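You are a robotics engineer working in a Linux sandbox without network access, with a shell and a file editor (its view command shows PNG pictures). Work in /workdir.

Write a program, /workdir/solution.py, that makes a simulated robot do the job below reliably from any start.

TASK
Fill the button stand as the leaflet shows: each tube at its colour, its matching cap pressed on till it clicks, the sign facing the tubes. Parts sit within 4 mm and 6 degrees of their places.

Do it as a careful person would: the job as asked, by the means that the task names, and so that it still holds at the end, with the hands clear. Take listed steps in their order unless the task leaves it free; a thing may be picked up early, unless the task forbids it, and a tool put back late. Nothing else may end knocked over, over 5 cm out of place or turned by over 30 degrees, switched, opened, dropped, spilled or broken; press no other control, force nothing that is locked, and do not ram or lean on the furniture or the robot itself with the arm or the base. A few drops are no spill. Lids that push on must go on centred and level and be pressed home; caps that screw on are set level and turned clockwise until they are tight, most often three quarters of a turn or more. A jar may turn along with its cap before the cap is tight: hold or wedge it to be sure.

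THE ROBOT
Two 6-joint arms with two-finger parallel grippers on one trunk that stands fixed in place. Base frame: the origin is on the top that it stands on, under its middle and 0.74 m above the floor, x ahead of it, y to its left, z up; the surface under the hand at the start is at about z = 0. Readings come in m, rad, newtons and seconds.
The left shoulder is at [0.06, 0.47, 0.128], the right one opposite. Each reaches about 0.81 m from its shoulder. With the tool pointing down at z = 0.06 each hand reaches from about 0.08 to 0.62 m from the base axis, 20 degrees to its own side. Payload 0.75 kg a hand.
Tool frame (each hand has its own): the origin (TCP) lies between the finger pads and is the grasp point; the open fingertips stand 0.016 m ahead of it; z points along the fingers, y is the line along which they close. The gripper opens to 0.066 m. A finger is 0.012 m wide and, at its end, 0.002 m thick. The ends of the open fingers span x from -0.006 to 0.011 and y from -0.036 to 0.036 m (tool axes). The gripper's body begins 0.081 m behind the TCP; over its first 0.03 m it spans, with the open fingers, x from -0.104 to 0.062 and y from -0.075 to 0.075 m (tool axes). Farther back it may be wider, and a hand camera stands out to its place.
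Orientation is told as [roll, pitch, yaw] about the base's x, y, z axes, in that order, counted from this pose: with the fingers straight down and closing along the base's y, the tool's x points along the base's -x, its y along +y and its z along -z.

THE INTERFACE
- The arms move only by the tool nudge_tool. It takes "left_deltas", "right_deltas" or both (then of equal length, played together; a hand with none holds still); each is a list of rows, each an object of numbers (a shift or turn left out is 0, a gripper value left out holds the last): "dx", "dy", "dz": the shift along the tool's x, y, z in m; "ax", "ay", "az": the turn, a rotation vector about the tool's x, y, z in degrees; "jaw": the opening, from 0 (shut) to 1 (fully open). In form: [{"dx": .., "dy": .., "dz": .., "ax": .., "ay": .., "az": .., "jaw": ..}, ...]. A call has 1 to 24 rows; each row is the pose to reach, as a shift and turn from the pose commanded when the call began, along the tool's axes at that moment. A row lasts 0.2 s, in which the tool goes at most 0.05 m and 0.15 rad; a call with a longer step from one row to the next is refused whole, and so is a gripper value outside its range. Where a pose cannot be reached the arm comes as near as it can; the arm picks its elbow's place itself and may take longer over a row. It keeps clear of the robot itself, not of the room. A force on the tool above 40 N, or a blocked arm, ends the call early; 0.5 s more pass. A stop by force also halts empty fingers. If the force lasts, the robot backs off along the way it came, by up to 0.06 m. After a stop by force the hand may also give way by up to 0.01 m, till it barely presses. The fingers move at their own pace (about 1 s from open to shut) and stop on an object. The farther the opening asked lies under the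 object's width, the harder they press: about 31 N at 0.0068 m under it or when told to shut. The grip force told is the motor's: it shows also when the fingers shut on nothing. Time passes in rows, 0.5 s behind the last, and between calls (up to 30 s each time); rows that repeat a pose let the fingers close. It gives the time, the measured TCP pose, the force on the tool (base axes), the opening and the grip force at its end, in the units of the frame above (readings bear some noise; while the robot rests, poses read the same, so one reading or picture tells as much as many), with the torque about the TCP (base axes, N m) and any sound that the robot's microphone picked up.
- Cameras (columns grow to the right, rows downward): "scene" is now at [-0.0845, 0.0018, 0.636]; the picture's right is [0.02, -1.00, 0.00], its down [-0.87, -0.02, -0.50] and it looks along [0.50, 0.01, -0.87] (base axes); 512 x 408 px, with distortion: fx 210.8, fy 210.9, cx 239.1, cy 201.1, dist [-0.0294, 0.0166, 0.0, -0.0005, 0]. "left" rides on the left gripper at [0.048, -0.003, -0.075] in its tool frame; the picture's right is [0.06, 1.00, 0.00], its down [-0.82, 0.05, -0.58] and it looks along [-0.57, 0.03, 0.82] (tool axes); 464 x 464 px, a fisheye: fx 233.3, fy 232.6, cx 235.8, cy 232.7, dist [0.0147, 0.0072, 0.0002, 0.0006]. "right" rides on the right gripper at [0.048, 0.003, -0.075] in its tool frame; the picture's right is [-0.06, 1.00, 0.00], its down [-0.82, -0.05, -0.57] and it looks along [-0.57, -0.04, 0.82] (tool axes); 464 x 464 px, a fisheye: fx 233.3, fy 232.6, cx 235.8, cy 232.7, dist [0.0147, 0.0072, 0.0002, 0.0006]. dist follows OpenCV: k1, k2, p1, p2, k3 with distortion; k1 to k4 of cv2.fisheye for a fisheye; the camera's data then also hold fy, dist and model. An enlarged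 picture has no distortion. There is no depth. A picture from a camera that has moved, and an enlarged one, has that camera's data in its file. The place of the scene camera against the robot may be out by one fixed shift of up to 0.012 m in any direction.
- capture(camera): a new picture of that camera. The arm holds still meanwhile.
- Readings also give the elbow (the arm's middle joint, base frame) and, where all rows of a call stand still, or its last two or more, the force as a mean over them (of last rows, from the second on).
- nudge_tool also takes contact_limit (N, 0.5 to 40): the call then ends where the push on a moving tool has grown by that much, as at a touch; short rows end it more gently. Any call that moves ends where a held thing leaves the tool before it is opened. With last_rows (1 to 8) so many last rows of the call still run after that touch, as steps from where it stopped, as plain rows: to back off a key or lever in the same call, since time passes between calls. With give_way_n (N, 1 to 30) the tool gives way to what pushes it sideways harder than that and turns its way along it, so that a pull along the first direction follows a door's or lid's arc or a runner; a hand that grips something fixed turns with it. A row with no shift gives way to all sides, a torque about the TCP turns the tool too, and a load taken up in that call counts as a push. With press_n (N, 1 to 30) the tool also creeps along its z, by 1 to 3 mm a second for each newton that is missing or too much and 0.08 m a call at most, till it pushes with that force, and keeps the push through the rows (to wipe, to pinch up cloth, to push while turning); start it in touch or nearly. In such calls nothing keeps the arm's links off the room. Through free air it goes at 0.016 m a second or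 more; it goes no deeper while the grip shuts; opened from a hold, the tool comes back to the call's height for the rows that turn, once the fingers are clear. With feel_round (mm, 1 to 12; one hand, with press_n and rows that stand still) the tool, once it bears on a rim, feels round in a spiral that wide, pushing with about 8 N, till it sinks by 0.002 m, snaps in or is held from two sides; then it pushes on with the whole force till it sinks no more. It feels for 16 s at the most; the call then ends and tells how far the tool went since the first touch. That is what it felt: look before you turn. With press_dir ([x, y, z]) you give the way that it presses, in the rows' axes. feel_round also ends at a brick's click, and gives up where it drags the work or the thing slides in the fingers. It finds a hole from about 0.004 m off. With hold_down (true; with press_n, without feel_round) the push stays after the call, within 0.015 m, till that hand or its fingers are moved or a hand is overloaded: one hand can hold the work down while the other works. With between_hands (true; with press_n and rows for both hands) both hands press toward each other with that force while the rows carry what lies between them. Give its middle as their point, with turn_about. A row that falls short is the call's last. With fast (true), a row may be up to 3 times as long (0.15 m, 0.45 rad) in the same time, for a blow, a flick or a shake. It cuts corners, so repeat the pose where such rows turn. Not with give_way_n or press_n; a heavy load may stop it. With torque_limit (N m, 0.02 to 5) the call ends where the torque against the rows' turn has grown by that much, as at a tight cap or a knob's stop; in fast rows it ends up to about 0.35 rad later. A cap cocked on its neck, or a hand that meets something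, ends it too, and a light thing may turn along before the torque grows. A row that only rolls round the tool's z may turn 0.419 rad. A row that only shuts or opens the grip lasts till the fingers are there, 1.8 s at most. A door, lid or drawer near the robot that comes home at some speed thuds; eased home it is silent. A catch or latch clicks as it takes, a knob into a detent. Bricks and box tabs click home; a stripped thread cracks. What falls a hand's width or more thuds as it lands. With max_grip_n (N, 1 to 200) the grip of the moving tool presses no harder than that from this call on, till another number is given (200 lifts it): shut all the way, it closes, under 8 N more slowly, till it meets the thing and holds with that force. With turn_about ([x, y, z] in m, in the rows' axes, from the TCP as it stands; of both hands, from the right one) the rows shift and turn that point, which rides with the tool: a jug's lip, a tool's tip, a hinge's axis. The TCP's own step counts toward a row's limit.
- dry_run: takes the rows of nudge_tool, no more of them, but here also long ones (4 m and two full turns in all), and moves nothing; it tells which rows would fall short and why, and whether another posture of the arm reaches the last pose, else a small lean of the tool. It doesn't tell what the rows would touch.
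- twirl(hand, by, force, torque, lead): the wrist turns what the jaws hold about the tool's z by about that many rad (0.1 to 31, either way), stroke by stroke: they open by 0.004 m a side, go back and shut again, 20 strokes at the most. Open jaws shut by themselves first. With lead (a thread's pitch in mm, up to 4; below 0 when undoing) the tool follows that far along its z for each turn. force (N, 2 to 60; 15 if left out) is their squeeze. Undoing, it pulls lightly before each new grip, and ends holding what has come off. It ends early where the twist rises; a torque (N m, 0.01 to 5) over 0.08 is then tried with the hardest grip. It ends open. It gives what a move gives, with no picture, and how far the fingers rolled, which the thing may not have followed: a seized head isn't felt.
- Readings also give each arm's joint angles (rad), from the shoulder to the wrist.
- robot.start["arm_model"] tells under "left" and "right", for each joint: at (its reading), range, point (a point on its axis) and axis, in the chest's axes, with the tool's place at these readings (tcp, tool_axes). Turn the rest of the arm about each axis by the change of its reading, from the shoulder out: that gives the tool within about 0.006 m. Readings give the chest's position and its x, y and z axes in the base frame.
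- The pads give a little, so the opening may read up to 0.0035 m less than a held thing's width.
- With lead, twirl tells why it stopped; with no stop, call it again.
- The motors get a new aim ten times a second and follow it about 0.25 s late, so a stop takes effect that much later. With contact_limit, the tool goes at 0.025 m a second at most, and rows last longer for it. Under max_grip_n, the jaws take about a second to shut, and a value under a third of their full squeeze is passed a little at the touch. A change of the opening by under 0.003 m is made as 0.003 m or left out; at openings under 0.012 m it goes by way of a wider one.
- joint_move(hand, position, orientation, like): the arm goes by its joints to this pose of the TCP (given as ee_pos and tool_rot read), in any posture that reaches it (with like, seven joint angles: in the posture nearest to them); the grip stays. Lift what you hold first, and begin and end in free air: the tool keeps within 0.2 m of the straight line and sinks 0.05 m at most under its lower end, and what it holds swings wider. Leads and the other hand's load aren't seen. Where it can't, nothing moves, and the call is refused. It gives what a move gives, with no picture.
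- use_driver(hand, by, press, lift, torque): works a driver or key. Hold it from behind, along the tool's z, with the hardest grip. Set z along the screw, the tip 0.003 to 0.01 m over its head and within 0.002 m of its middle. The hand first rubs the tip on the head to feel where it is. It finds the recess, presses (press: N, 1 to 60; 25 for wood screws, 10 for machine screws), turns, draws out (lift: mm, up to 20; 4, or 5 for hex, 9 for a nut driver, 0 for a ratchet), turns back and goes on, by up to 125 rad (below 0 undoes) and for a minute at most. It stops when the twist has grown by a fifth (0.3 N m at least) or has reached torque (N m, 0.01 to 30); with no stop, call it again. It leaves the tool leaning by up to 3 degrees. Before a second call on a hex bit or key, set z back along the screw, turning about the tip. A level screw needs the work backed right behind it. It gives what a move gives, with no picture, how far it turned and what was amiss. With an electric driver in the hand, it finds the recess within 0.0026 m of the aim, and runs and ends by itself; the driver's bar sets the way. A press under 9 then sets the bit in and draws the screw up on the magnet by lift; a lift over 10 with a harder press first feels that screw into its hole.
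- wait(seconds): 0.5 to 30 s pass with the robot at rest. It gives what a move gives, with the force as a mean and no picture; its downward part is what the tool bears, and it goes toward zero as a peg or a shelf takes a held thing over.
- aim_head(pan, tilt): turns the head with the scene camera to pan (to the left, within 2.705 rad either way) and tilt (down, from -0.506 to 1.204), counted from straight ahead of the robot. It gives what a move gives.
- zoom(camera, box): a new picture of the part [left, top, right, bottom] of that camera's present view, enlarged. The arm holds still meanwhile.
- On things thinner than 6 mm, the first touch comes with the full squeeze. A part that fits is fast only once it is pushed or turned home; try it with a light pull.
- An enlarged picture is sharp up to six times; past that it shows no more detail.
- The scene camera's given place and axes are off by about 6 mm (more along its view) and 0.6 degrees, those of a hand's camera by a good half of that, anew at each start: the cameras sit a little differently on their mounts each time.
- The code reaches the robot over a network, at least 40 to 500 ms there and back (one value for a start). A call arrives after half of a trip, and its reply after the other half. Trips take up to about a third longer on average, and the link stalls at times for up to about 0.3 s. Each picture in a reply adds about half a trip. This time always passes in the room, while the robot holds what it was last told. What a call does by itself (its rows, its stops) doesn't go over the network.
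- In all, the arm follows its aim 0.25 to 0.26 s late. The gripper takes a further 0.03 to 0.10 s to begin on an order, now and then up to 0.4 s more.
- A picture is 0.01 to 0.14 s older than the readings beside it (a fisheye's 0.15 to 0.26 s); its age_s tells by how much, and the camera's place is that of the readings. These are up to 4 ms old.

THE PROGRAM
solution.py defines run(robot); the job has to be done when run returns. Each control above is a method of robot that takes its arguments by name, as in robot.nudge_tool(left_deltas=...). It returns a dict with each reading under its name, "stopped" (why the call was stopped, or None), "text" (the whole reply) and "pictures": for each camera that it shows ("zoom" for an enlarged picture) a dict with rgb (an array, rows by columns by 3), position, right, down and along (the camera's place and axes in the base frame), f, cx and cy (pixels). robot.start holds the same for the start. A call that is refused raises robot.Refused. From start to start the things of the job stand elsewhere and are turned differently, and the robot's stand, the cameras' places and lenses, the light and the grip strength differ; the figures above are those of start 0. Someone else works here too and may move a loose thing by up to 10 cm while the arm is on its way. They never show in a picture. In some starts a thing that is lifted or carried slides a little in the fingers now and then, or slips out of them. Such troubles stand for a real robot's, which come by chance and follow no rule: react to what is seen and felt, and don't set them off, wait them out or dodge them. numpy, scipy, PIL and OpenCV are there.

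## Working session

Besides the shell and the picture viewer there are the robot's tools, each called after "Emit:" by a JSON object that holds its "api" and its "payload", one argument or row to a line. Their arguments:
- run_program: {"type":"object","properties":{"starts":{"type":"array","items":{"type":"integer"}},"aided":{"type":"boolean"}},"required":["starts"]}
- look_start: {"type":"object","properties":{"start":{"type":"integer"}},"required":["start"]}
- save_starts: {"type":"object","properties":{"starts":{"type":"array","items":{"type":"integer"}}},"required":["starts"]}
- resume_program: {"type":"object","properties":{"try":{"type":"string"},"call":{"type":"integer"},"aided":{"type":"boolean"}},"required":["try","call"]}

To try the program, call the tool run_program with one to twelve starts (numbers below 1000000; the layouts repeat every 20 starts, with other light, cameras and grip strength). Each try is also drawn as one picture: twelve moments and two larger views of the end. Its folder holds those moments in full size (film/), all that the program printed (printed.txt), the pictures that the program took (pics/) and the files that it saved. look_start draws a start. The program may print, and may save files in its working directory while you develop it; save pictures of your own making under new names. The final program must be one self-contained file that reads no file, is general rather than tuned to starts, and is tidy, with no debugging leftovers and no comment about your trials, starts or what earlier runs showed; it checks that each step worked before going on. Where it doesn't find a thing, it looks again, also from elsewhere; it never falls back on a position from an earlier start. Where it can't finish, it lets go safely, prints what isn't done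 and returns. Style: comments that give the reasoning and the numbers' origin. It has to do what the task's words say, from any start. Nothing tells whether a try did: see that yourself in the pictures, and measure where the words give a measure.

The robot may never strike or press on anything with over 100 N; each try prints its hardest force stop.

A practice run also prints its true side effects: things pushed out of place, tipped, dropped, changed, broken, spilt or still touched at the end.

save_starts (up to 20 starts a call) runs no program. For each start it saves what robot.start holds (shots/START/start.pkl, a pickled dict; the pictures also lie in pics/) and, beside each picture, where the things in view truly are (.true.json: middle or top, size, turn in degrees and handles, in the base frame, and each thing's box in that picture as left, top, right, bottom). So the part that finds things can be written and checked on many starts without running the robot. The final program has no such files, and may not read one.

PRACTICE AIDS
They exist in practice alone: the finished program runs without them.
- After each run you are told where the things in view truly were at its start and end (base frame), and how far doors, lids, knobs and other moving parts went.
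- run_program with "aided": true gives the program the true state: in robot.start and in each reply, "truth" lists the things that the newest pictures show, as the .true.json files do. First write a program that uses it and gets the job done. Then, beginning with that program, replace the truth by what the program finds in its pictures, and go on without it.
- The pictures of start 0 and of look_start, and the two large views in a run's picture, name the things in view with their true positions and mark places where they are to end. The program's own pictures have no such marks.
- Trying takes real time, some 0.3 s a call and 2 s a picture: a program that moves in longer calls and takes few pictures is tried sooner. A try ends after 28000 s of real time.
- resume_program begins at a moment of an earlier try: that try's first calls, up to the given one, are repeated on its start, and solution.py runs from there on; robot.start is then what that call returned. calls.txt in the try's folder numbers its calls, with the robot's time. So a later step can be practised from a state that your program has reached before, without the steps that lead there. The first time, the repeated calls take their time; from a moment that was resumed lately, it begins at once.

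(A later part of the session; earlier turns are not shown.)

```bash
cd /workdir; wc -l src/*.py; cat build.sh; cat src/p1_base.py src/p2_fit.py
```

```text
  221 src/p1_base.py
  144 src/p2_fit.py
  374 src/p3_things.py
  274 src/p4_arm.py
  121 src/p5_plan.py
  173 src/p6_table.py
  432 src/p7_job.py
 1739 total
#!/bin/sh
cd /workdir; cat src/p*.py > solution.py; for f in "$@"; do cat dev/$f.py >> solution.py; done; python3 -m py_compile solution.py; wc -l solution.py
from functools import cached_property

import cv2
import numpy as np
from scipy.ndimage import map_coordinates
from scipy.spatial.transform import Rotation

# ---------------------------------------------------------------- poses (4 x 4 matrices, singly or in stacks)

X, Y, Z = np.eye(3)
inv = np.linalg.inv


def length(v):
    return np.linalg.norm(v, axis=-1)


def unit(v):
    return v / np.maximum(length(v), 1e-12)[..., None]


def wrap(angle):
    return (angle + np.pi) % (2 * np.pi) - np.pi


def around(n):
    return np.arange(n) * 2 * np.pi / n


def radial(angles):
    return np.stack([np.cos(angles), np.sin(angles), np.zeros_like(angles)], -1)


def bearing(v):
    return np.arctan2(v[..., 1], v[..., 0])


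def turn(axis, angle):
    return Rotation.from_rotvec(np.multiply.outer(angle, axis)).as_matrix()


def pose(position=(0, 0, 0), axes=np.eye(3)):
    T = np.zeros(np.broadcast_shapes(np.shape(position)[:-1], np.shape(axes)[:-2]) + (4, 4))
    T[..., :3, :3], T[..., :3, 3], T[..., 3, 3] = axes, position, 1
    return T


def twist(v):
    """The pose given by a shift v[:3] and a rotation vector v[3:]."""
    v = np.asarray(v, float)
    return pose(v[..., :3], Rotation.from_rotvec(v[..., 3:]).as_matrix())


def untwist(T):
    return np.r_[T[:3, 3], Rotation.from_matrix(T[:3, :3]).as_rotvec()]


def raised(T, height):
    return pose(height * Z) @ T


def apply(T, points):
    points = np.asarray(points, float)
    shift = T[..., :3, 3] if points.ndim == 1 else T[..., None, :3, 3]
    return points @ np.swapaxes(T[..., :3, :3], -1, -2) + shift


def turns_at(height, angles):
    return pose(height * Z, turn(Z, angles))


def nudged(T, x, about):
    """The pose T, moved by the twist x of the frame about."""
    return about @ twist(x) @ inv(about) @ T


def upright(T, height):
    """The level pose at that height with the place and the turn that T has, seen from above."""
    return pose([*T[:2, 3], height], turn(Z, bearing(T[:3, 1]) - np.pi / 2))


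def tumbles(T):
    """By how many quarter turns the pose has tipped over."""
    return round(np.arccos(np.clip(T[2, 2], -1, 1)) / (np.pi / 2))


# ---------------------------------------------------------------- pictures

COLOURS = ("red", "yellow", "green", "blue")
LABELS = RED, YELLOW, GREEN, BLUE, WOOD, SHADE, HOLLOW, BLACK, BOARD, GREY = range(10)
# The first five labels' colours, as multiples of the grey table's.
TINT = np.array([[1.23, 0.44, 0.41], [1.46, 1.27, 0.38], [0.44, 0.93, 0.53], [0.40, 0.66, 1.16], [1.22, 0.95, 0.64]])
# Through a tube's wall the buttons look pale: their red, green and blue over the mean of the three.
PASTEL = np.array([[1.168, 0.920, 0.912], [1.140, 1.039, 0.821], [0.970, 1.068, 0.962], [0.931, 0.961, 1.108]])
LUMA = np.ones(3)


def classify(rgb):
    """Labels each pixel. Hues: red 2, wood 32, yellow 48, green 132, the sign's board 155, blue 220 degrees.

    The bounds on brightness are low, since the hand shades what it is near.
    """
    h, s, v = np.moveaxis(cv2.cvtColor(rgb, cv2.COLOR_RGB2HSV), -1, 0)
    labels = np.full(h.shape, GREY, np.uint8)
    labels[v < 0.36] = BLACK
    woody = (h > 16) & (h <= 42) & (s > 0.24)
    labels[woody & (v > 0.16)] = HOLLOW
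    labels[woody & (v > 0.45)] = SHADE
    labels[woody & (v > 0.72)] = WOOD
    labels[(h > 125) & (h < 190) & (s > 0.22) & (v > 0.1) & (v <= 0.5)] = BOARD
    labels[((h < 13) | (h > 345)) & (s > 0.42) & (v > 0.25)] = RED
    labels[(h > 42) & (h < 68) & (s > 0.48) & (v > 0.4)] = YELLOW
    labels[(h > 105) & (((h < 148) & (s > 0.32) & (v > 0.5)) | ((h < 141) & (s > 0.45) & (v > 0.22)))] = GREEN
    labels[(h > 205) & (h < 238) & (s > 0.42) & (v > 0.28)] = BLUE
    return labels


class Picture:
    """A camera's picture with its lens model; T is the camera's pose in the base frame.

    The colours are divided by the table's (white), which takes out the camera's brightness and cast.
    """

    def __init__(self, data, white=None):
        axes = np.array([data["right"], data["down"], data["along"]], float).T
        self.T = pose(data["position"], Rotation.from_matrix(axes).as_matrix())
        self.f = np.array([data["f"], data.get("fy", data["f"])])
        self.c = np.array([data["cx"], data["cy"]])
        self.fisheye = data.get("model") == "fisheye"
        self.k = np.array(data.get("dist", np.zeros(5)), float)
        raw = np.asarray(data["rgb"], np.float32)
        self.size = np.array(raw.shape[1::-1])
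        self.white = self.table_colour(raw) if white is None else white
        self.rgb = cv2.GaussianBlur(raw / self.white.astype(np.float32), (0, 0), 0.7)
        self.labels, self.pale = classify(self.rgb), self.rgb.min(-1)
        # Most of any picture is plain, so the median colour change over two pixels is the camera's grain.
        change = np.sqrt(sum(np.sum(cv2.Sobel(self.rgb, -1, *d, scale=0.25) ** 2, -1) for d in ((1, 0), (0, 1))))
        self.grain = float(np.median(change))
        self.busy = cv2.GaussianBlur(np.clip((change - 1.5 * self.grain) / 0.015, 0, 1), (0, 0), 1.5)

    @cached_property
    def pastel(self):
        """For each colour, how like the side of its tube each pixel is: from 0, as for the table, to 1."""
        rgb = cv2.GaussianBlur(self.rgb, (0, 0), 1.5)
        shares = rgb / (rgb.mean(-1, keepdims=True) + 1e-3)
        return [np.maximum(0, 1 - length(shares - tint) / length(tint - 1)) * (self.pale > 0.3) for tint in PASTEL]

    @staticmethod
    def table_colour(raw):
        px = raw[::3, ::3].reshape(-1, 3)
        top = px.max(1)
        grey = px[(top > 60) & (top - px.min(1) < 0.22 * top)]
        return np.median(grey, axis=0) if len(grey) > 200 else np.full(3, 140.0)

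    def pixels(self, q):
        """Where points given in the camera's own frame show in the picture (OpenCV's two lens models)."""
        k = self.k
        if self.fisheye:
            r = np.maximum(np.hypot(q[..., 0], q[..., 1]), 1e-9)
            t = np.arctan2(r, q[..., 2])
            t2 = t * t
            bent = t * (1 + t2 * (k[0] + t2 * (k[1] + t2 * (k[2] + t2 * k[3]))))
            return q[..., :2] * (bent / r)[..., None] * self.f + self.c
        depth = np.maximum(q[..., 2], 1e-4)
        x, y = q[..., 0] / depth, q[..., 1] / depth
        r2 = x * x + y * y
        gain = 1 + r2 * (k[0] + r2 * (k[1] + r2 * k[4]))
        return np.stack([x * gain + 2 * k[2] * x * y + k[3] * (r2 + 2 * x * x),
                         y * gain + 2 * k[3] * x * y + k[2] * (r2 + 2 * y * y)], -1) * self.f + self.c

    def project(self, points):
        return self.pixels(apply(inv(self.T), points))

    def rays(self, uv):
        """Unit rays through pixels, in the base frame (the lens model, inverted by iteration)."""
        uv = np.asarray(uv, float)
        p = (uv - self.c) / self.f
        for _ in range(8):
            if self.fisheye:
                t = np.maximum(length(p), 1e-9)[..., None]
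                ray = np.concatenate([p / t * np.sin(t), np.cos(t)], -1)
            else:
                ray = unit(np.concatenate([p, np.ones_like(p[..., :1])], -1))
            p = p + (uv - self.pixels(ray)) / self.f
        return ray @ self.T[:3, :3].T

    def on_plane(self, uv, z):
        d = self.rays(uv)
        return self.T[:3, 3] + d * ((z - self.T[2, 3]) / np.minimum(d[..., 2:], -1e-3))

    def shows(self, uv, margin=0):
        return np.all((uv >= margin) & (uv <= self.size - 1 - margin), axis=-1)

    def sample(self, uv):
        at = [uv[..., 1], uv[..., 0]]
        return np.stack([map_coordinates(self.rgb[..., c], at, order=1, mode="nearest") for c in range(3)], -1)

    def look_up(self, table, uv, outside):
        u, v = np.moveaxis(np.clip(np.rint(uv), 0, self.size - 1).astype(int), -1, 0)
        return np.where(self.shows(uv), table[v, u], outside)

    def label_at(self, uv):
        """The label of each pixel; outside the picture BLACK, the arms' colour, which says nothing."""
        return self.look_up(self.labels, uv, BLACK)

    def score(self, T, points, gains):
        """Sums the gains of the labels under the points, given in the frame(s) T of the camera's frame."""
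        table = np.zeros(len(LABELS))
        table[list(gains)] = list(gains.values())
        return table[self.label_at(self.pixels(apply(T, np.reshape(points, (-1, 3)))))].sum(-1)

    def total(self, table, T, points, outside=0):
        return self.look_up(table, self.pixels(apply(T, np.reshape(points, (-1, 3)))), outside).sum(-1)

    def paler(self, T, inside, outside, floor=0):
        """Counts the points inside that are clearly paler than their partners outside, and than the floor."""
        a, b = (self.look_up(self.pale, self.pixels(apply(T, points)), np.nan) for points in (inside, outside))
        return np.nansum(np.clip((a - np.maximum(b, floor)) / 0.12, 0, 1), -1)

    def whiter(self, T, inside, outside):
        return self.paler(T, inside, outside, 0.95)

# ---------------------------------------------------------------- laying models of things over pictures

def label_set(*labels):
    return np.isin(LABELS, labels)


ANY = label_set(*LABELS)
OUTLINE = np.zeros(3)  # in place of a colour step: the outermost edge, whichever way its step goes


class Edges:
    """Points on a thing's visible edges, in its own frame.

    Each has the edge's direction, the way out of the face that it bounds, and its looks: the colour step
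    expected across it (inside minus outside) and the labels allowed on its two sides.
    """

    def __init__(self):
        self.parts = []

    def add(self, points, along, outward, step, inside=ANY, outside=ANY):
        self.parts.append([np.broadcast_to(a, (len(points), np.shape(a)[-1]))
                           for a in (points, along, outward, unit(step), inside, outside)])

    def line(self, a, b, outward, spacing, *looks):
        a, b = np.array(a, float), np.array(b, float)
        n = max(2, int(length(b - a) / spacing))
        self.add(a + (b - a) * ((np.arange(n) + 1.0) / (n + 1))[:, None], unit(b - a), outward, *looks)

    def rectangle(self, centre, a, b, spacing, *looks):
        """The rectangle that reaches from the centre by the vectors a and b, either way."""
        for out, along in ((a, b), (-a, b), (b, a), (-b, a)):
            self.line(centre + out - along, centre + out + along, unit(out), spacing, *looks)

    def arc(self, centre, radius, outward, *looks):
        self.add(centre + radius * outward, np.cross(Z, outward), outward, *looks)

    def cylinder(self, eye, radius, bottom, top, *looks):
        """The outline of a cylinder about z: the far edge of an end that shows, the near edge of one that doesn't."""
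        out = radial(around(48))
        near = out @ eye > radius
        for z, way in ((bottom, -Z), (top, Z)):
            if (eye - z * Z) @ way > 0:
                self.arc(z * Z, radius, out[~near], *looks)
            else:
                self.add(z * Z + radius * out[near], np.cross(Z, out[near]), way + out[near], *looks)
        if near.any() and top - bottom > 0.01:
            for side in radial(bearing(eye) + np.array([-1, 1]) * np.arccos(radius / length(eye[:2]))):
                self.line(radius * side + bottom * Z, radius * side + top * Z, side, 0.003, *looks)

    def keep(self, mask):
        self.parts = [[column[mask] for column in self.arrays()]]

    def arrays(self):
        return [np.concatenate(column) for column in zip(*self.parts)]


def match_edges(pic, T, edges, reach):
    """Seeks each edge point up to reach pixels across its edge; T is the model's pose in the camera's frame.

    Gives the points that were found, their pixels, the directions across, and how many were in view.
    """
    points, along, outward, step, inside, outside = edges.arrays()
    uv, ahead, out = (pic.pixels(apply(T, points + 1e-4 * d)) for d in (0, along, outward))
    tangent = unit(ahead - uv)
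    normal = tangent[:, ::-1] * [1, -1]
    normal *= np.sign(np.sum((out - uv) * normal, 1))[:, None]
    offsets = np.arange(-reach - 1.5, reach + 1.6, 0.5)
    grid = uv[:, None] + offsets[:, None] * normal[:, None]
    signed = step.any(1)[:, None]
    stride = tangent * np.where(signed, 0.7, 1.4)  # faint outlines are averaged over a longer stretch
    profile = np.mean([pic.sample(grid + k * stride[:, None]) for k in range(-2, 3)], 0)
    change, offsets, grid = profile[:, :-4] - profile[:, 4:], offsets[2:-2], grid[:, 2:-2]
    drop = np.where(signed, np.einsum("nkc,nc->nk", change, step), length(change))
    rows = np.arange(len(uv))
    floor = np.where(signed, 0.035, max(0.016, 1.5 * pic.grain))
    fit = (inside[rows[:, None], pic.label_at(grid - 2.5 * normal[:, None])]
           & outside[rows[:, None], pic.label_at(grid + 2.5 * normal[:, None])] & (drop > floor))
    fit[:, 1:-1] &= (drop[:, 1:-1] >= drop[:, :-2]) & (drop[:, 1:-1] > drop[:, 2:])
    fit[:, [0, -1]] = False
    merit = fit * np.where(signed, drop * np.exp(-0.5 * (offsets / reach) ** 2),
                           np.minimum(drop, 2.2 * floor) * (2 + offsets / reach))
    best = np.clip(merit.argmax(1), 1, len(offsets) - 2)
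    a, b, c = (drop[rows, best + k] for k in (-1, 0, 1))
    shift = offsets[best] + 0.25 * (a - c) / np.minimum(a - 2 * b + c, -1e-6)  # the top of a parabola
    seen = pic.shows(uv, 4) & (apply(T, points)[:, 2] > 0.01)
    found = seen & fit.any(1)
    return points[found], (uv + shift[:, None] * normal)[found], normal[found], seen.sum()


class Fit:
    """Finds unknowns x (before the pictures: zero, with covariance cov) that lay models' edges on the pictures'.

    Each view is (picture, edges_of, place): place(x) is the model's pose in the camera's frame, and edges_of(eye)
    gives the edges that show from the eye's position in the model's frame. False matches get little weight.
    """

    def __init__(self, views, cov, start, reaches=(6, 4, 2.5, 2)):
        prior, x = inv(cov), np.array(start, float)
        for reach in reaches:
            self.matches = [match_edges(pic, place(x), edges_of(inv(place(x))[:3, 3]), reach)
                            for pic, edges_of, place in views]

            def misses(x):
                return np.concatenate([np.sum((pic.pixels(apply(place(x), points)) - uv) * normal, 1)
                                       for (pic, _, place), (points, uv, normal, _) in zip(views, self.matches)])

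            for scale in (0.6, 0.4, 0.3):
                r = misses(x)
                J = np.stack([(misses(x + 1e-6 * e) - r) / 1e-6 for e in np.eye(len(x))], 1)
                weight = 1 / (1 + (r / (scale * reach)) ** 2) ** 2
                information = J.T @ (J * weight[:, None]) + prior
                x = x - np.linalg.solve(information, J.T @ (weight * r) + prior @ x)
        self.x, self.cov = x, inv(information)
        self.hits = int(np.sum(np.abs(misses(x)) < 1))
        self.share = self.hits / max(1, sum(match[3] for match in self.matches))


def best_fit(views, cov, merit, enough, other_starts=()):
    """A fit from the best guess by merit. If it finds under that share of the edges, other starts are tried too."""
    fit = Fit(views, cov, search(merit, cov))
    for start in (np.zeros(len(cov)), *other_starts):
        if fit.share < enough:
            fit = max(fit, Fit(views, cov, start), key=lambda fit: fit.hits)
    return fit


def search(merit, cov, rounds=7, n=300):
    """Coarse alignment: draws unknowns by their covariance, then again and again round the best of them."""
    rng = np.random.default_rng(0)
    prior, mean, spread = inv(cov), np.zeros(len(cov)), 2 * cov
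    for k in range(rounds):
        x = rng.multivariate_normal(mean, spread, 4 * n if k == 0 else n)
        x[0] = mean
        best = x[np.argsort(0.5 * np.einsum("ni,ij,nj->n", x, prior, x) - merit(x))[:n // 10]]
        mean, spread = best[:8].mean(0), 1.2 * np.cov(best.T)
    return best[0]


def doubts(mm, degrees):
    """The covariance of a twist whose shifts and turns are each uncertain by that much."""
    return np.diag(np.maximum(np.r_[np.multiply(mm, 0.001), np.radians(degrees)], 1e-5) ** 2)
```

```bash
cd /workdir; cat src/p3_things.py
```

```text
# ---------------------------------------------------------------- the things (all sizes measured in the pictures)

DOWN = np.diag([-1.0, 1.0, -1.0])
PAD = 0.004 * X  # the middle of a fingertip lies this far off the TCP


def attitude(heading, tilt):
    """Tool axes with the fingers down, leaning out by tilt toward heading, and closing across that heading."""
    return turn(Z, heading) @ turn(Y, -tilt) @ DOWN


def pinch(point, heading, tilt, depth):
    """A thing's pose in the tool frame when its point lies between the pads, that far behind the fingertips."""
    return inv(pose(point, attitude(heading, tilt)) @ pose((depth - 0.016) * Z - PAD))


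def box_skin(low, high, spacing):
    axes = [np.linspace(a, b, int(np.ceil((b - a) / spacing)) + 1) for a, b in zip(low, high)]
    points = np.stack(np.meshgrid(*axes), -1).reshape(-1, 3)
    return points[np.any(np.isclose(points, low) | np.isclose(points, high), axis=1)]


class Solid:
    """A box, or a cylinder about z, that stands on the origin of T and reaches by half along x and y."""

    def __init__(self, T, half, height, is_round=False):
        self.T, self.is_round = T @ pose(height / 2 * Z), is_round
        self.half = np.r_[half, height / 2]

    def distance(self, points):
        q = np.abs(apply(inv(self.T), points))
        if self.is_round:
            q[..., 0], q[..., 1] = np.hypot(q[..., 0], q[..., 1]), 0
        q -= self.half
        return length(np.maximum(q, 0)) + np.minimum(q.max(-1), 0)


class Thing:
    """T is its pose in the base frame. merit(pic, T) tells roughly how well a picture shows it at the poses T
    of the camera's frame, and edges(eye) what an exact fit goes by."""

    T = None
    pivot = np.zeros(3)
    least_hits, least_share = 40, 0

    def align(self, pictures, T, cov, about=None, other_starts=()):
        """The pose near T at which the pictures show it, or None. T is uncertain by cov in the frame about, which
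        is a level one at the thing's pivot unless it is given."""
        if about is None:
            about = upright(T @ pose(self.pivot), apply(T, self.pivot)[2])
        views = [(pic, self.edges, lambda x, eye=inv(pic.T): eye @ nudged(T, x, about)) for pic in pictures]
        fit = best_fit(views, cov, lambda x: sum(self.merit(pic, place(x)) for pic, _, place in views), 0.55, other_starts)
        shown = all(self.shows(pic, place(fit.x)) for pic, _, place in views)
        if not shown or fit.hits < self.least_hits or fit.share < self.least_share:
            return None
        return nudged(T, fit.x, about)

    def shows(self, pic, T):
        return True


class Stand(Thing):
    """Its frame lies in the middle of its top, x along the row of holes, y toward the slot."""

    name, least_hits, least_share = "stand", 50, 0.42
    HALF, HEIGHT = np.array([0.125, 0.055]), 0.040
    HOLES, HOLE_RADIUS, HOLE_DEPTH = np.array([[x, -0.012, 0] for x in (-0.087, -0.029, 0.029, 0.087)]), 0.018, 0.026
    MARKS, MARK_HALF = HOLES * X - 0.043 * Y, (0.017 * X, 0.007 * Y)
    SLOT, SLOT_HALF = 0.0385 * Y, (0.0708 * X, 0.0032 * Y)
    SURROUND = box_skin([-0.14, -0.07, 0], [0.14, 0.07, 0], 1)

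    def __init__(self):
        self.colours = None  # of the marks, along x
        self.filled = {}  # for each colour that has its tube: how high the top button stands over the hole

    def hole(self, colour):
        return self.HOLES[self.colours.index(colour)]

    def in_sight(self, points, eye):
        """Which points of the top aren't hidden from the eye by the tubes."""
        way, free = eye - points, np.ones(len(points), bool)
        for colour, height in self.filled.items():
            to_hole = (self.hole(colour) - points)[:, :2]
            along = np.clip(np.sum(to_hole * way[:, :2], 1) / np.sum(way[:, :2] ** 2, 1), 0, height / max(eye[2], height))
            free &= length(along[:, None] * way[:, :2] - to_hole) > Cap.RADIUS + 0.001
        return free

    def solids(self):
        return [Solid(raised(self.T, -self.HEIGHT), self.HALF, self.HEIGHT)]

    def edges(self, eye):
        edges, wood = Edges(), label_set(WOOD, SHADE)
        for hole, mark, colour in zip(self.HOLES, self.MARKS, self.colours):
            edges.arc(hole, self.HOLE_RADIUS, radial(around(32)), -LUMA, label_set(HOLLOW, SHADE, WOOD), wood)
            edges.rectangle(mark, *self.MARK_HALF, 0.003, TINT[colour] - TINT[WOOD], label_set(colour), wood)
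        edges.rectangle(self.SLOT, *self.SLOT_HALF, 0.004, -LUMA, label_set(HOLLOW, SHADE, BLACK), wood)
        a, b = self.HALF[0] * X, self.HALF[1] * Y
        for out, along in ((a, b), (-a, b), (b, a), (-b, a)):
            if (eye - out) @ unit(out) < -0.005:  # the far edges stand against the table, the near ones against a dim side
                edges.line(out - along, out + along, unit(out), 0.005, X - Z, wood, label_set(GREY))
            elif (eye - out) @ unit(out) > 0.1 * eye[2]:
                edges.line(out - along, out + along, unit(out), 0.005, LUMA, wood, label_set(WOOD, SHADE, HOLLOW))
        edges.keep(self.in_sight(edges.arrays()[0], eye))
        return edges

    def merit(self, pic, T):
        cross = np.array([[0, 0, 0], X, -X, Y, -Y])
        wood = [[x, y, 0] for x in np.linspace(-0.116, 0.116, 9) for y in (0.018, 0.05)]
        wood += [[x, y, 0] for x in np.linspace(-0.116, 0.116, 5) for y in (-0.012, -0.046)]
        beyond = [[x, y, 0] for x in np.linspace(-0.11, 0.11, 5) for y in (-0.066, 0.066)]
        beyond += [[x, y, 0] for x in (-0.137, 0.137) for y in (-0.04, 0, 0.04)]
        merit = pic.score(T, wood, {WOOD: 1, SHADE: 0.2, GREY: -1.5}) + pic.score(T, beyond, {WOOD: -0.7})
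        merit += pic.score(T, self.SLOT + np.linspace(-0.06, 0.06, 5)[:, None] * X, {HOLLOW: 0.5, SHADE: 0.5, GREY: -0.5})
        for hole, mark, colour in zip(self.HOLES, self.MARKS, self.colours or [None] * 4):
            gains = dict.fromkeys(range(4) if colour is None else [colour], 2)
            if colour in self.filled:
                merit += pic.score(T, hole + self.filled[colour] * Z + 0.009 * cross, gains)
                merit += pic.score(T, mark + cross * [0.012, 0.004, 0], {colour: 1})
            else:
                merit += pic.score(T, hole + 0.011 * cross, {HOLLOW: 1, SHADE: 1, WOOD: -0.3, GREY: -0.5})
                merit += pic.score(T, mark + cross * [0.012, 0.004, 0], {**gains, GREY: -0.5})
        return merit


class Leaflet(Thing):
    """Only an obstacle: a white board that leans back. Its frame lies in the middle of its foot, y to the back."""

    name, least_merit = "leaflet", 18
    HALF, SLANT = 0.21, pose(axes=turn(X, np.radians(-28)))

    def solids(self):
        return [Solid(self.T @ self.SLANT @ pose(0.03 * Y), (self.HALF, 0.03), 0.30),
                Solid(self.T @ pose(0.13 * Y), (self.HALF, 0.065), 0.12)]

    def merit(self, pic, T):
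        def border(by):
            return ([[x, 0, -by] for x in np.linspace(-0.2, 0.2, 24)]
                    + [[side * (self.HALF + by), 0, z] for side in (-1, 1) for z in np.linspace(0.01, 0.28, 14)])

        return sum(pic.whiter(T @ self.SLANT, border(-by), border(2 * by)) for by in (0.005, 0.012)) / 2


class Part(Thing):
    """A thing to be put in. WIDTH lies between the fingers, which open by GAPE more to take it. The hand looks
    at it from RISE above the grip. It goes SEAT deep into its place, which is first seen from ENTRY above.
    In the fingers it may pivot by about SWAY degrees; a cap is too light and flat for that."""

    done, SWAY = False, 1.5

    @property
    def least_opening(self):
        return min(0.7 * self.WIDTH, self.WIDTH - 0.0035)


class RoundPart(Part):
    """A tube or a cap. Its frame lies in the middle of its underside, and a coloured button shows on top.

    One that has fallen lies on its side, with its x axis straight down, or upside down.
    """

    BUTTON, GAPE = 0.0125, 0.022
    clicked = True  # a tube needs no click
    turns = turns_at(0, around(24))

    def __init__(self, colour):
        self.colour, self.name = colour, f"{COLOURS[colour]} {type(self).__name__.lower()}"
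        self.pivot = self.TOP * Z
        lying = turns_at(self.RADIUS, around(12)) @ pose(axes=turn(Y, np.pi / 2)) @ pose(-self.HEIGHT / 2 * Z)
        upturned = pose(self.HEIGHT * Z, turn(Y, np.pi))[None]
        self.rests = [pose()[None], lying, upturned][:self.RESTS]  # the ways it can rest on the table, by their tumbles

    def solids(self):
        return [Solid(self.T, (self.RADIUS, self.RADIUS), self.HEIGHT, True)]

    def skin(self):
        return np.concatenate([self.RADIUS * radial(around(10)) + z * Z for z in np.arange(0, self.HEIGHT, 0.018)])

    def middle(self, T):
        return apply(T, self.HEIGHT / 2 * Z)

    def doubt(self, T, mm, height):
        return doubts([mm, mm, height], [0.5, 0.5, 1.5 * mm * (tumbles(T) == 1)])

    def grips(self, T):
        """Poses in the tool frame for taking it at T, and their costs.

        For an upright one, a tilted hand reaches farther but sees the top less well. A fallen one is best taken so
        that the hand can tip it back by a quarter turn, and set it down so without touching the table.
        """
        if not tumbles(T):
            tilts = np.radians([4, 11, 18, 24, 29])
            return np.array([pinch(self.GRIP * Z, 0, tilt, self.DEPTH) for tilt in tilts]), 6 * (tilts - 0.15) ** 2
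        grips = np.array([pinch((self.GRIP - 0.001) * Z, 0, tilt, 0.005) for tilt in around(72)])
        tools = self.rests[tumbles(T) - 1][0] @ self.turns @ inv(grips)[:, None]
        return grips, np.minimum(table_costs(tools).min(1), 4)

    def ring(self, pic, T, radius, gains):
        return pic.score(T, self.TOP * Z + radius * radial(around(12)), gains)

    def button_merit(self, pic, T):
        return sum(self.ring(pic, T, radius, {self.colour: gain})
                   for radius, gain in ((0.006, 0.5), (0.0105, 0.5), (0.015, -0.4), (0.02, -0.2)))

    def white_ring(self, pic, T):
        out = radial(around(12))
        return pic.whiter(T, 0.016 * out + (self.TOP - 0.003) * Z, 0.026 * out + (self.TOP - 0.003) * Z)

    def end_merit(self, pic, T):
        """Which end is which: the button shows if the top is toward the camera, and never on the underside."""
        facing = np.clip(4 * unit(inv(T)[..., :3, 3] - self.HEIGHT / 2 * Z)[..., 2], -1, 1)
        top, bottom = (pic.score(T, z * Z + 0.006 * radial(around(12)), {self.colour: 1}) for z in (self.TOP, 0.003))
        return np.where(facing > 0, facing * (top - 4), facing * bottom) / 2

    def shows(self, pic, T):
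        """In the hand's shadow a green button is as dark as the sign's board."""
        if tumbles(pic.T @ T):
            return self.merit(pic, T[None])[0] > 0.6 * self.least_merit
        return self.ring(pic, T, 0.008, {self.colour: 1, BOARD: self.colour == GREEN}) >= 4


class Tube(RoundPart):
    RADIUS, BORE, HEIGHT, TOP = 0.016, 0.015, 0.090, 0.0855
    WIDTH, GRIP, DEPTH, RISE, SEAT, ENTRY = 0.032, 0.070, 0.014, 0.052, Stand.HOLE_DEPTH, 0.108
    RESTS, least_merit, sure_merit = 2, 12, 14

    def edges(self, eye):
        edges, out, colour = Edges(), radial(around(48)), label_set(self.colour)
        edges.cylinder(eye, self.RADIUS, 0, self.HEIGHT, OUTLINE, ~label_set(HOLLOW, BLACK))
        if eye[2] > self.HEIGHT:
            # The rim is paler than what shows through the mouth, most of all in the channel that the colour lacks.
            edges.arc(self.HEIGHT * Z, self.BORE, out, -np.eye(3)[TINT[self.colour].argmin()])
            # The top button may lie a millimetre off the axis, so only a few points of its far edge count.
            far = out[::3][out[::3] @ unit(eye * [1, 1, 0]) < -0.2]
            edges.arc(self.TOP * Z, self.BUTTON, far, TINT[self.colour] - 1, colour, ~colour)
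        return edges

    def clues(self, pic):
        return pic.pastel[self.colour] > 0.5

    def merit(self, pic, T):
        """The stack of buttons makes the clear tube busy with edges, against plain table or wood."""
        if tumbles(pic.T @ T[0]):
            return self.lying_merit(pic, T)
        edges = Edges()
        edges.cylinder(inv(T[0])[:3, 3], self.RADIUS, 0, self.HEIGHT, OUTLINE)
        points, _, outward = edges.arrays()[:3]
        return self.button_merit(pic, T) + sum(gain * pic.total(pic.busy, T, points + offset * unit(outward), 0.3)
                                               for offset, gain in ((-0.004, 0.1), (-0.0005, 0.2), (0.0015, -0.2), (0.004, -0.1)))

    def lying_merit(self, pic, T):
        """A pastel band, with none beside it and beyond its ends."""
        band = [[0, y, z] for y in (-0.009, 0, 0.009) for z in np.linspace(0.004, 0.083, 9)]
        beside = [[0, y, z] for y in (-0.026, -0.018, 0.018, 0.026) for z in np.linspace(0.004, 0.083, 5)]
        beside += [[0, y, z] for y in (-0.006, 0.006) for z in (-0.016, -0.008, 0.095, 0.103)]
        pastel = pic.pastel[self.colour]
        return 0.85 * (pic.total(pastel, T, band) - pic.total(pastel, T, beside)) + self.end_merit(pic, T)

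    def far_merit(self, pic, T):
        """From afar an upright tube is a button without a white ring, with a pastel stack under it."""
        return (self.button_merit(pic, T) - 0.5 * self.white_ring(pic, T)
                + pic.total(pic.pastel[self.colour], T, np.linspace(0.012, 0.047, 8)[:, None] * Z))


class Cap(RoundPart):
    RADIUS, BORE, BODY, HEIGHT, TOP = 0.019, 0.0162, 0.016, 0.0194, 0.0194
    WIDTH, GRIP, DEPTH, RISE, SEAT, ENTRY = 0.038, 0.0105, 0.007, 0.04, 0.014, 0.065
    SWAY, RESTS, least_hits, least_merit, sure_merit, clicked = 0.3, 3, 25, 13, 17, False

    def edges(self, eye):
        edges, colour = Edges(), label_set(self.colour)
        edges.cylinder(eye, self.RADIUS, 0, self.BODY, OUTLINE)
        if eye[2] > self.BODY:
            edges.cylinder(eye, self.BUTTON, self.BODY, self.TOP, TINT[self.colour] - 1.3, colour, ~colour)
        if eye[2] < 0:
            edges.arc(0 * Z, self.BORE, radial(around(48)), -LUMA)
        return edges

    def clues(self, pic):
        return cv2.dilate(np.uint8(pic.pale > 1.15), np.ones((21, 21))) > 0

    def merit(self, pic, T):
        return (self.button_merit, self.lying_merit, self.upturned_merit)[tumbles(pic.T @ T[0])](pic, T)

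    def lying_merit(self, pic, T):
        """The top of its wall is a well lit strip, paler than its ends and the table."""
        arc = self.RADIUS * radial(np.pi + np.linspace(-0.9, 0.9, 7))
        strip = sum(pic.paler(T, arc + inside * Z, arc + outside * Z, 0.8)
                    for inside, outside in ((0.002, -0.003), (0.005, -0.008), (0.014, 0.019), (0.011, 0.024)))
        return 0.55 * strip + self.end_merit(pic, T)

    def upturned_merit(self, pic, T):
        """Its rim is a pale ring, with no colour in it."""
        out = radial(around(20))
        rim = np.minimum(*(pic.paler(T, 0.0176 * out, radius * out, 0.8) for radius in (0.0135, 0.023)))
        return rim + pic.score(T, 0.006 * out, dict.fromkeys((RED, YELLOW, GREEN, BLUE, HOLLOW, BLACK, BOARD), -0.5))

    def far_merit(self, pic, T):
        return self.button_merit(pic, T) + 0.5 * self.white_ring(pic, T)


class Sign(Part):
    """A dark green board with wooden edges. Its frame lies in the middle of its lower edge; the print faces -y."""

    name, least_merit = "sign", 20
    HALF, HEIGHT, IN_HOLDER = 0.070, 0.160, 0.005
    WIDTH, GRIP, GAPE, RISE, SEAT, ENTRY = 0.004, 0.142, 0.03, 0.045, 0.026, 0.05
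    SURROUND = box_skin([-0.085, -0.015, -0.02], [0.085, 0.015, 0.175], 1)
    turns, pivot = pose()[None], 0.1 * Z

    def solids(self):
        return [Solid(self.T, (self.HALF, self.WIDTH / 2), self.HEIGHT)]

    def skin(self):
        return box_skin([-self.HALF, -0.002, 0], [self.HALF, 0.002, self.HEIGHT], 0.018)

    def doubt(self, T, mm, height):
        return doubts([mm, mm, height], [0.5, 0.5, 2])

    def grips(self, T):
        """Poses in the tool frame, and their costs. The hand takes the top edge, best near the middle, where the
        board's weight doesn't twist it in the pads. It may lean along the board to reach farther."""
        grips, costs = [], []
        for heading in (0, np.pi):
            for tilt in np.radians(np.arange(-10, 71, 10)):
                for x in np.linspace(-0.056, 0.056, 9):
                    held = pinch(x * radial(heading) + self.GRIP * Z, heading, tilt, 0.009)
                    gap = Solid(held, (self.HALF, 0.08), self.HEIGHT).distance(BODY).min()
                    if gap > 0.012:
                        grips.append(held)
                        costs.append(300 * x**2 + 0.3 * tilt**2 + strain(gap, 0.025))
        return np.array(grips), np.array(costs)

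    def far_merit(self, pic, T):
        """Its face's colour along its lower half and up its sides, clear of the lettering, and not round it."""
        xs, zs = np.linspace(-0.064, 0.064, 7), np.linspace(0.034, 0.153, 7)
        board = [[x, 0, z] for x in xs for z in zs if z < 0.08 or z > 0.15 or abs(x) > 0.06]
        beyond = [[x, 0, z] for x in (-0.077, 0.077) for z in zs] + [[x, 0, z] for x in xs for z in (0.168, -0.008)]
        front, back = (pic.score(T, board, gains) - pic.score(T, beyond, gains)
                       for gains in ({BOARD: 1}, {SHADE: 1, HOLLOW: 1, WOOD: 0.6}))
        return np.where(inv(T)[..., 1, 3] < 0, front, back)

    def edges(self, eye):
        """The outline of its wooden sides that are toward the eye, and of its green face if that is."""
        edges, wood, middle = Edges(), label_set(WOOD, SHADE, HOLLOW), self.HEIGHT / 2 * Z
        a, b, thick = self.HALF * X, self.HEIGHT / 2 * Z, self.WIDTH / 2 * Y
        facing = np.sign(eye[1]) if abs(eye[1]) > 0.012 else 0
        if facing < 0:
            edges.rectangle(middle - thick, a, b, 0.004, -LUMA, label_set(BOARD), ~label_set(BOARD, BLACK))
        for out, along in ((a, b), (-a, b), (b, a), (-b, a)):
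            ends, shown = middle + out + np.array([-along, along]), (eye - middle - out) @ out > 0
            step = TINT[WOOD] - 0.75 if out is b and shown else 0.6 * TINT[WOOD] - 1  # the top is well lit, the rest dim
            if not shown:
                if facing > 0:
                    edges.line(*(ends + thick), unit(out), 0.004, step, wood)
                continue
            for side in {-1, 1} - {facing}:
                edges.line(*(ends + side * thick), side * Y, 0.003, step, wood)
            for end, way in zip(ends, (-along, along)):
                if (eye - end) @ way < 0:
                    edges.line(end - thick, end + thick, unit(way), 0.0008, OUTLINE, wood)
                elif out is b:
                    edges.line(end - thick, end + thick, unit(way), 0.0008, LUMA, wood, wood)
        return edges

    def merit(self, pic, T):
        """Seen edge on, it is a wooden strip, whose top is better lit than its end."""
        near = np.sign(inv(T[0])[0, 3]) * X
        corner, wood = self.HALF * near + self.HEIGHT * Z, {WOOD: 1, SHADE: 1, HOLLOW: 1}
        steps = np.linspace(0.002, 0.138, 18)[:, None]
        strip = np.concatenate([corner - steps * near, corner - 1.14 * steps * Z])
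        merit = pic.score(T, strip, wood) - 0.25 * sum(pic.score(T, strip + y * Y, wood) for y in (-0.008, -0.004, 0.004, 0.008))
        steps = np.array([[0.001], [0.002], [0.004], [0.007], [0.011]])
        return merit + pic.paler(T, corner - steps * near, corner - steps * Z) + self.far_merit(pic, T)
```

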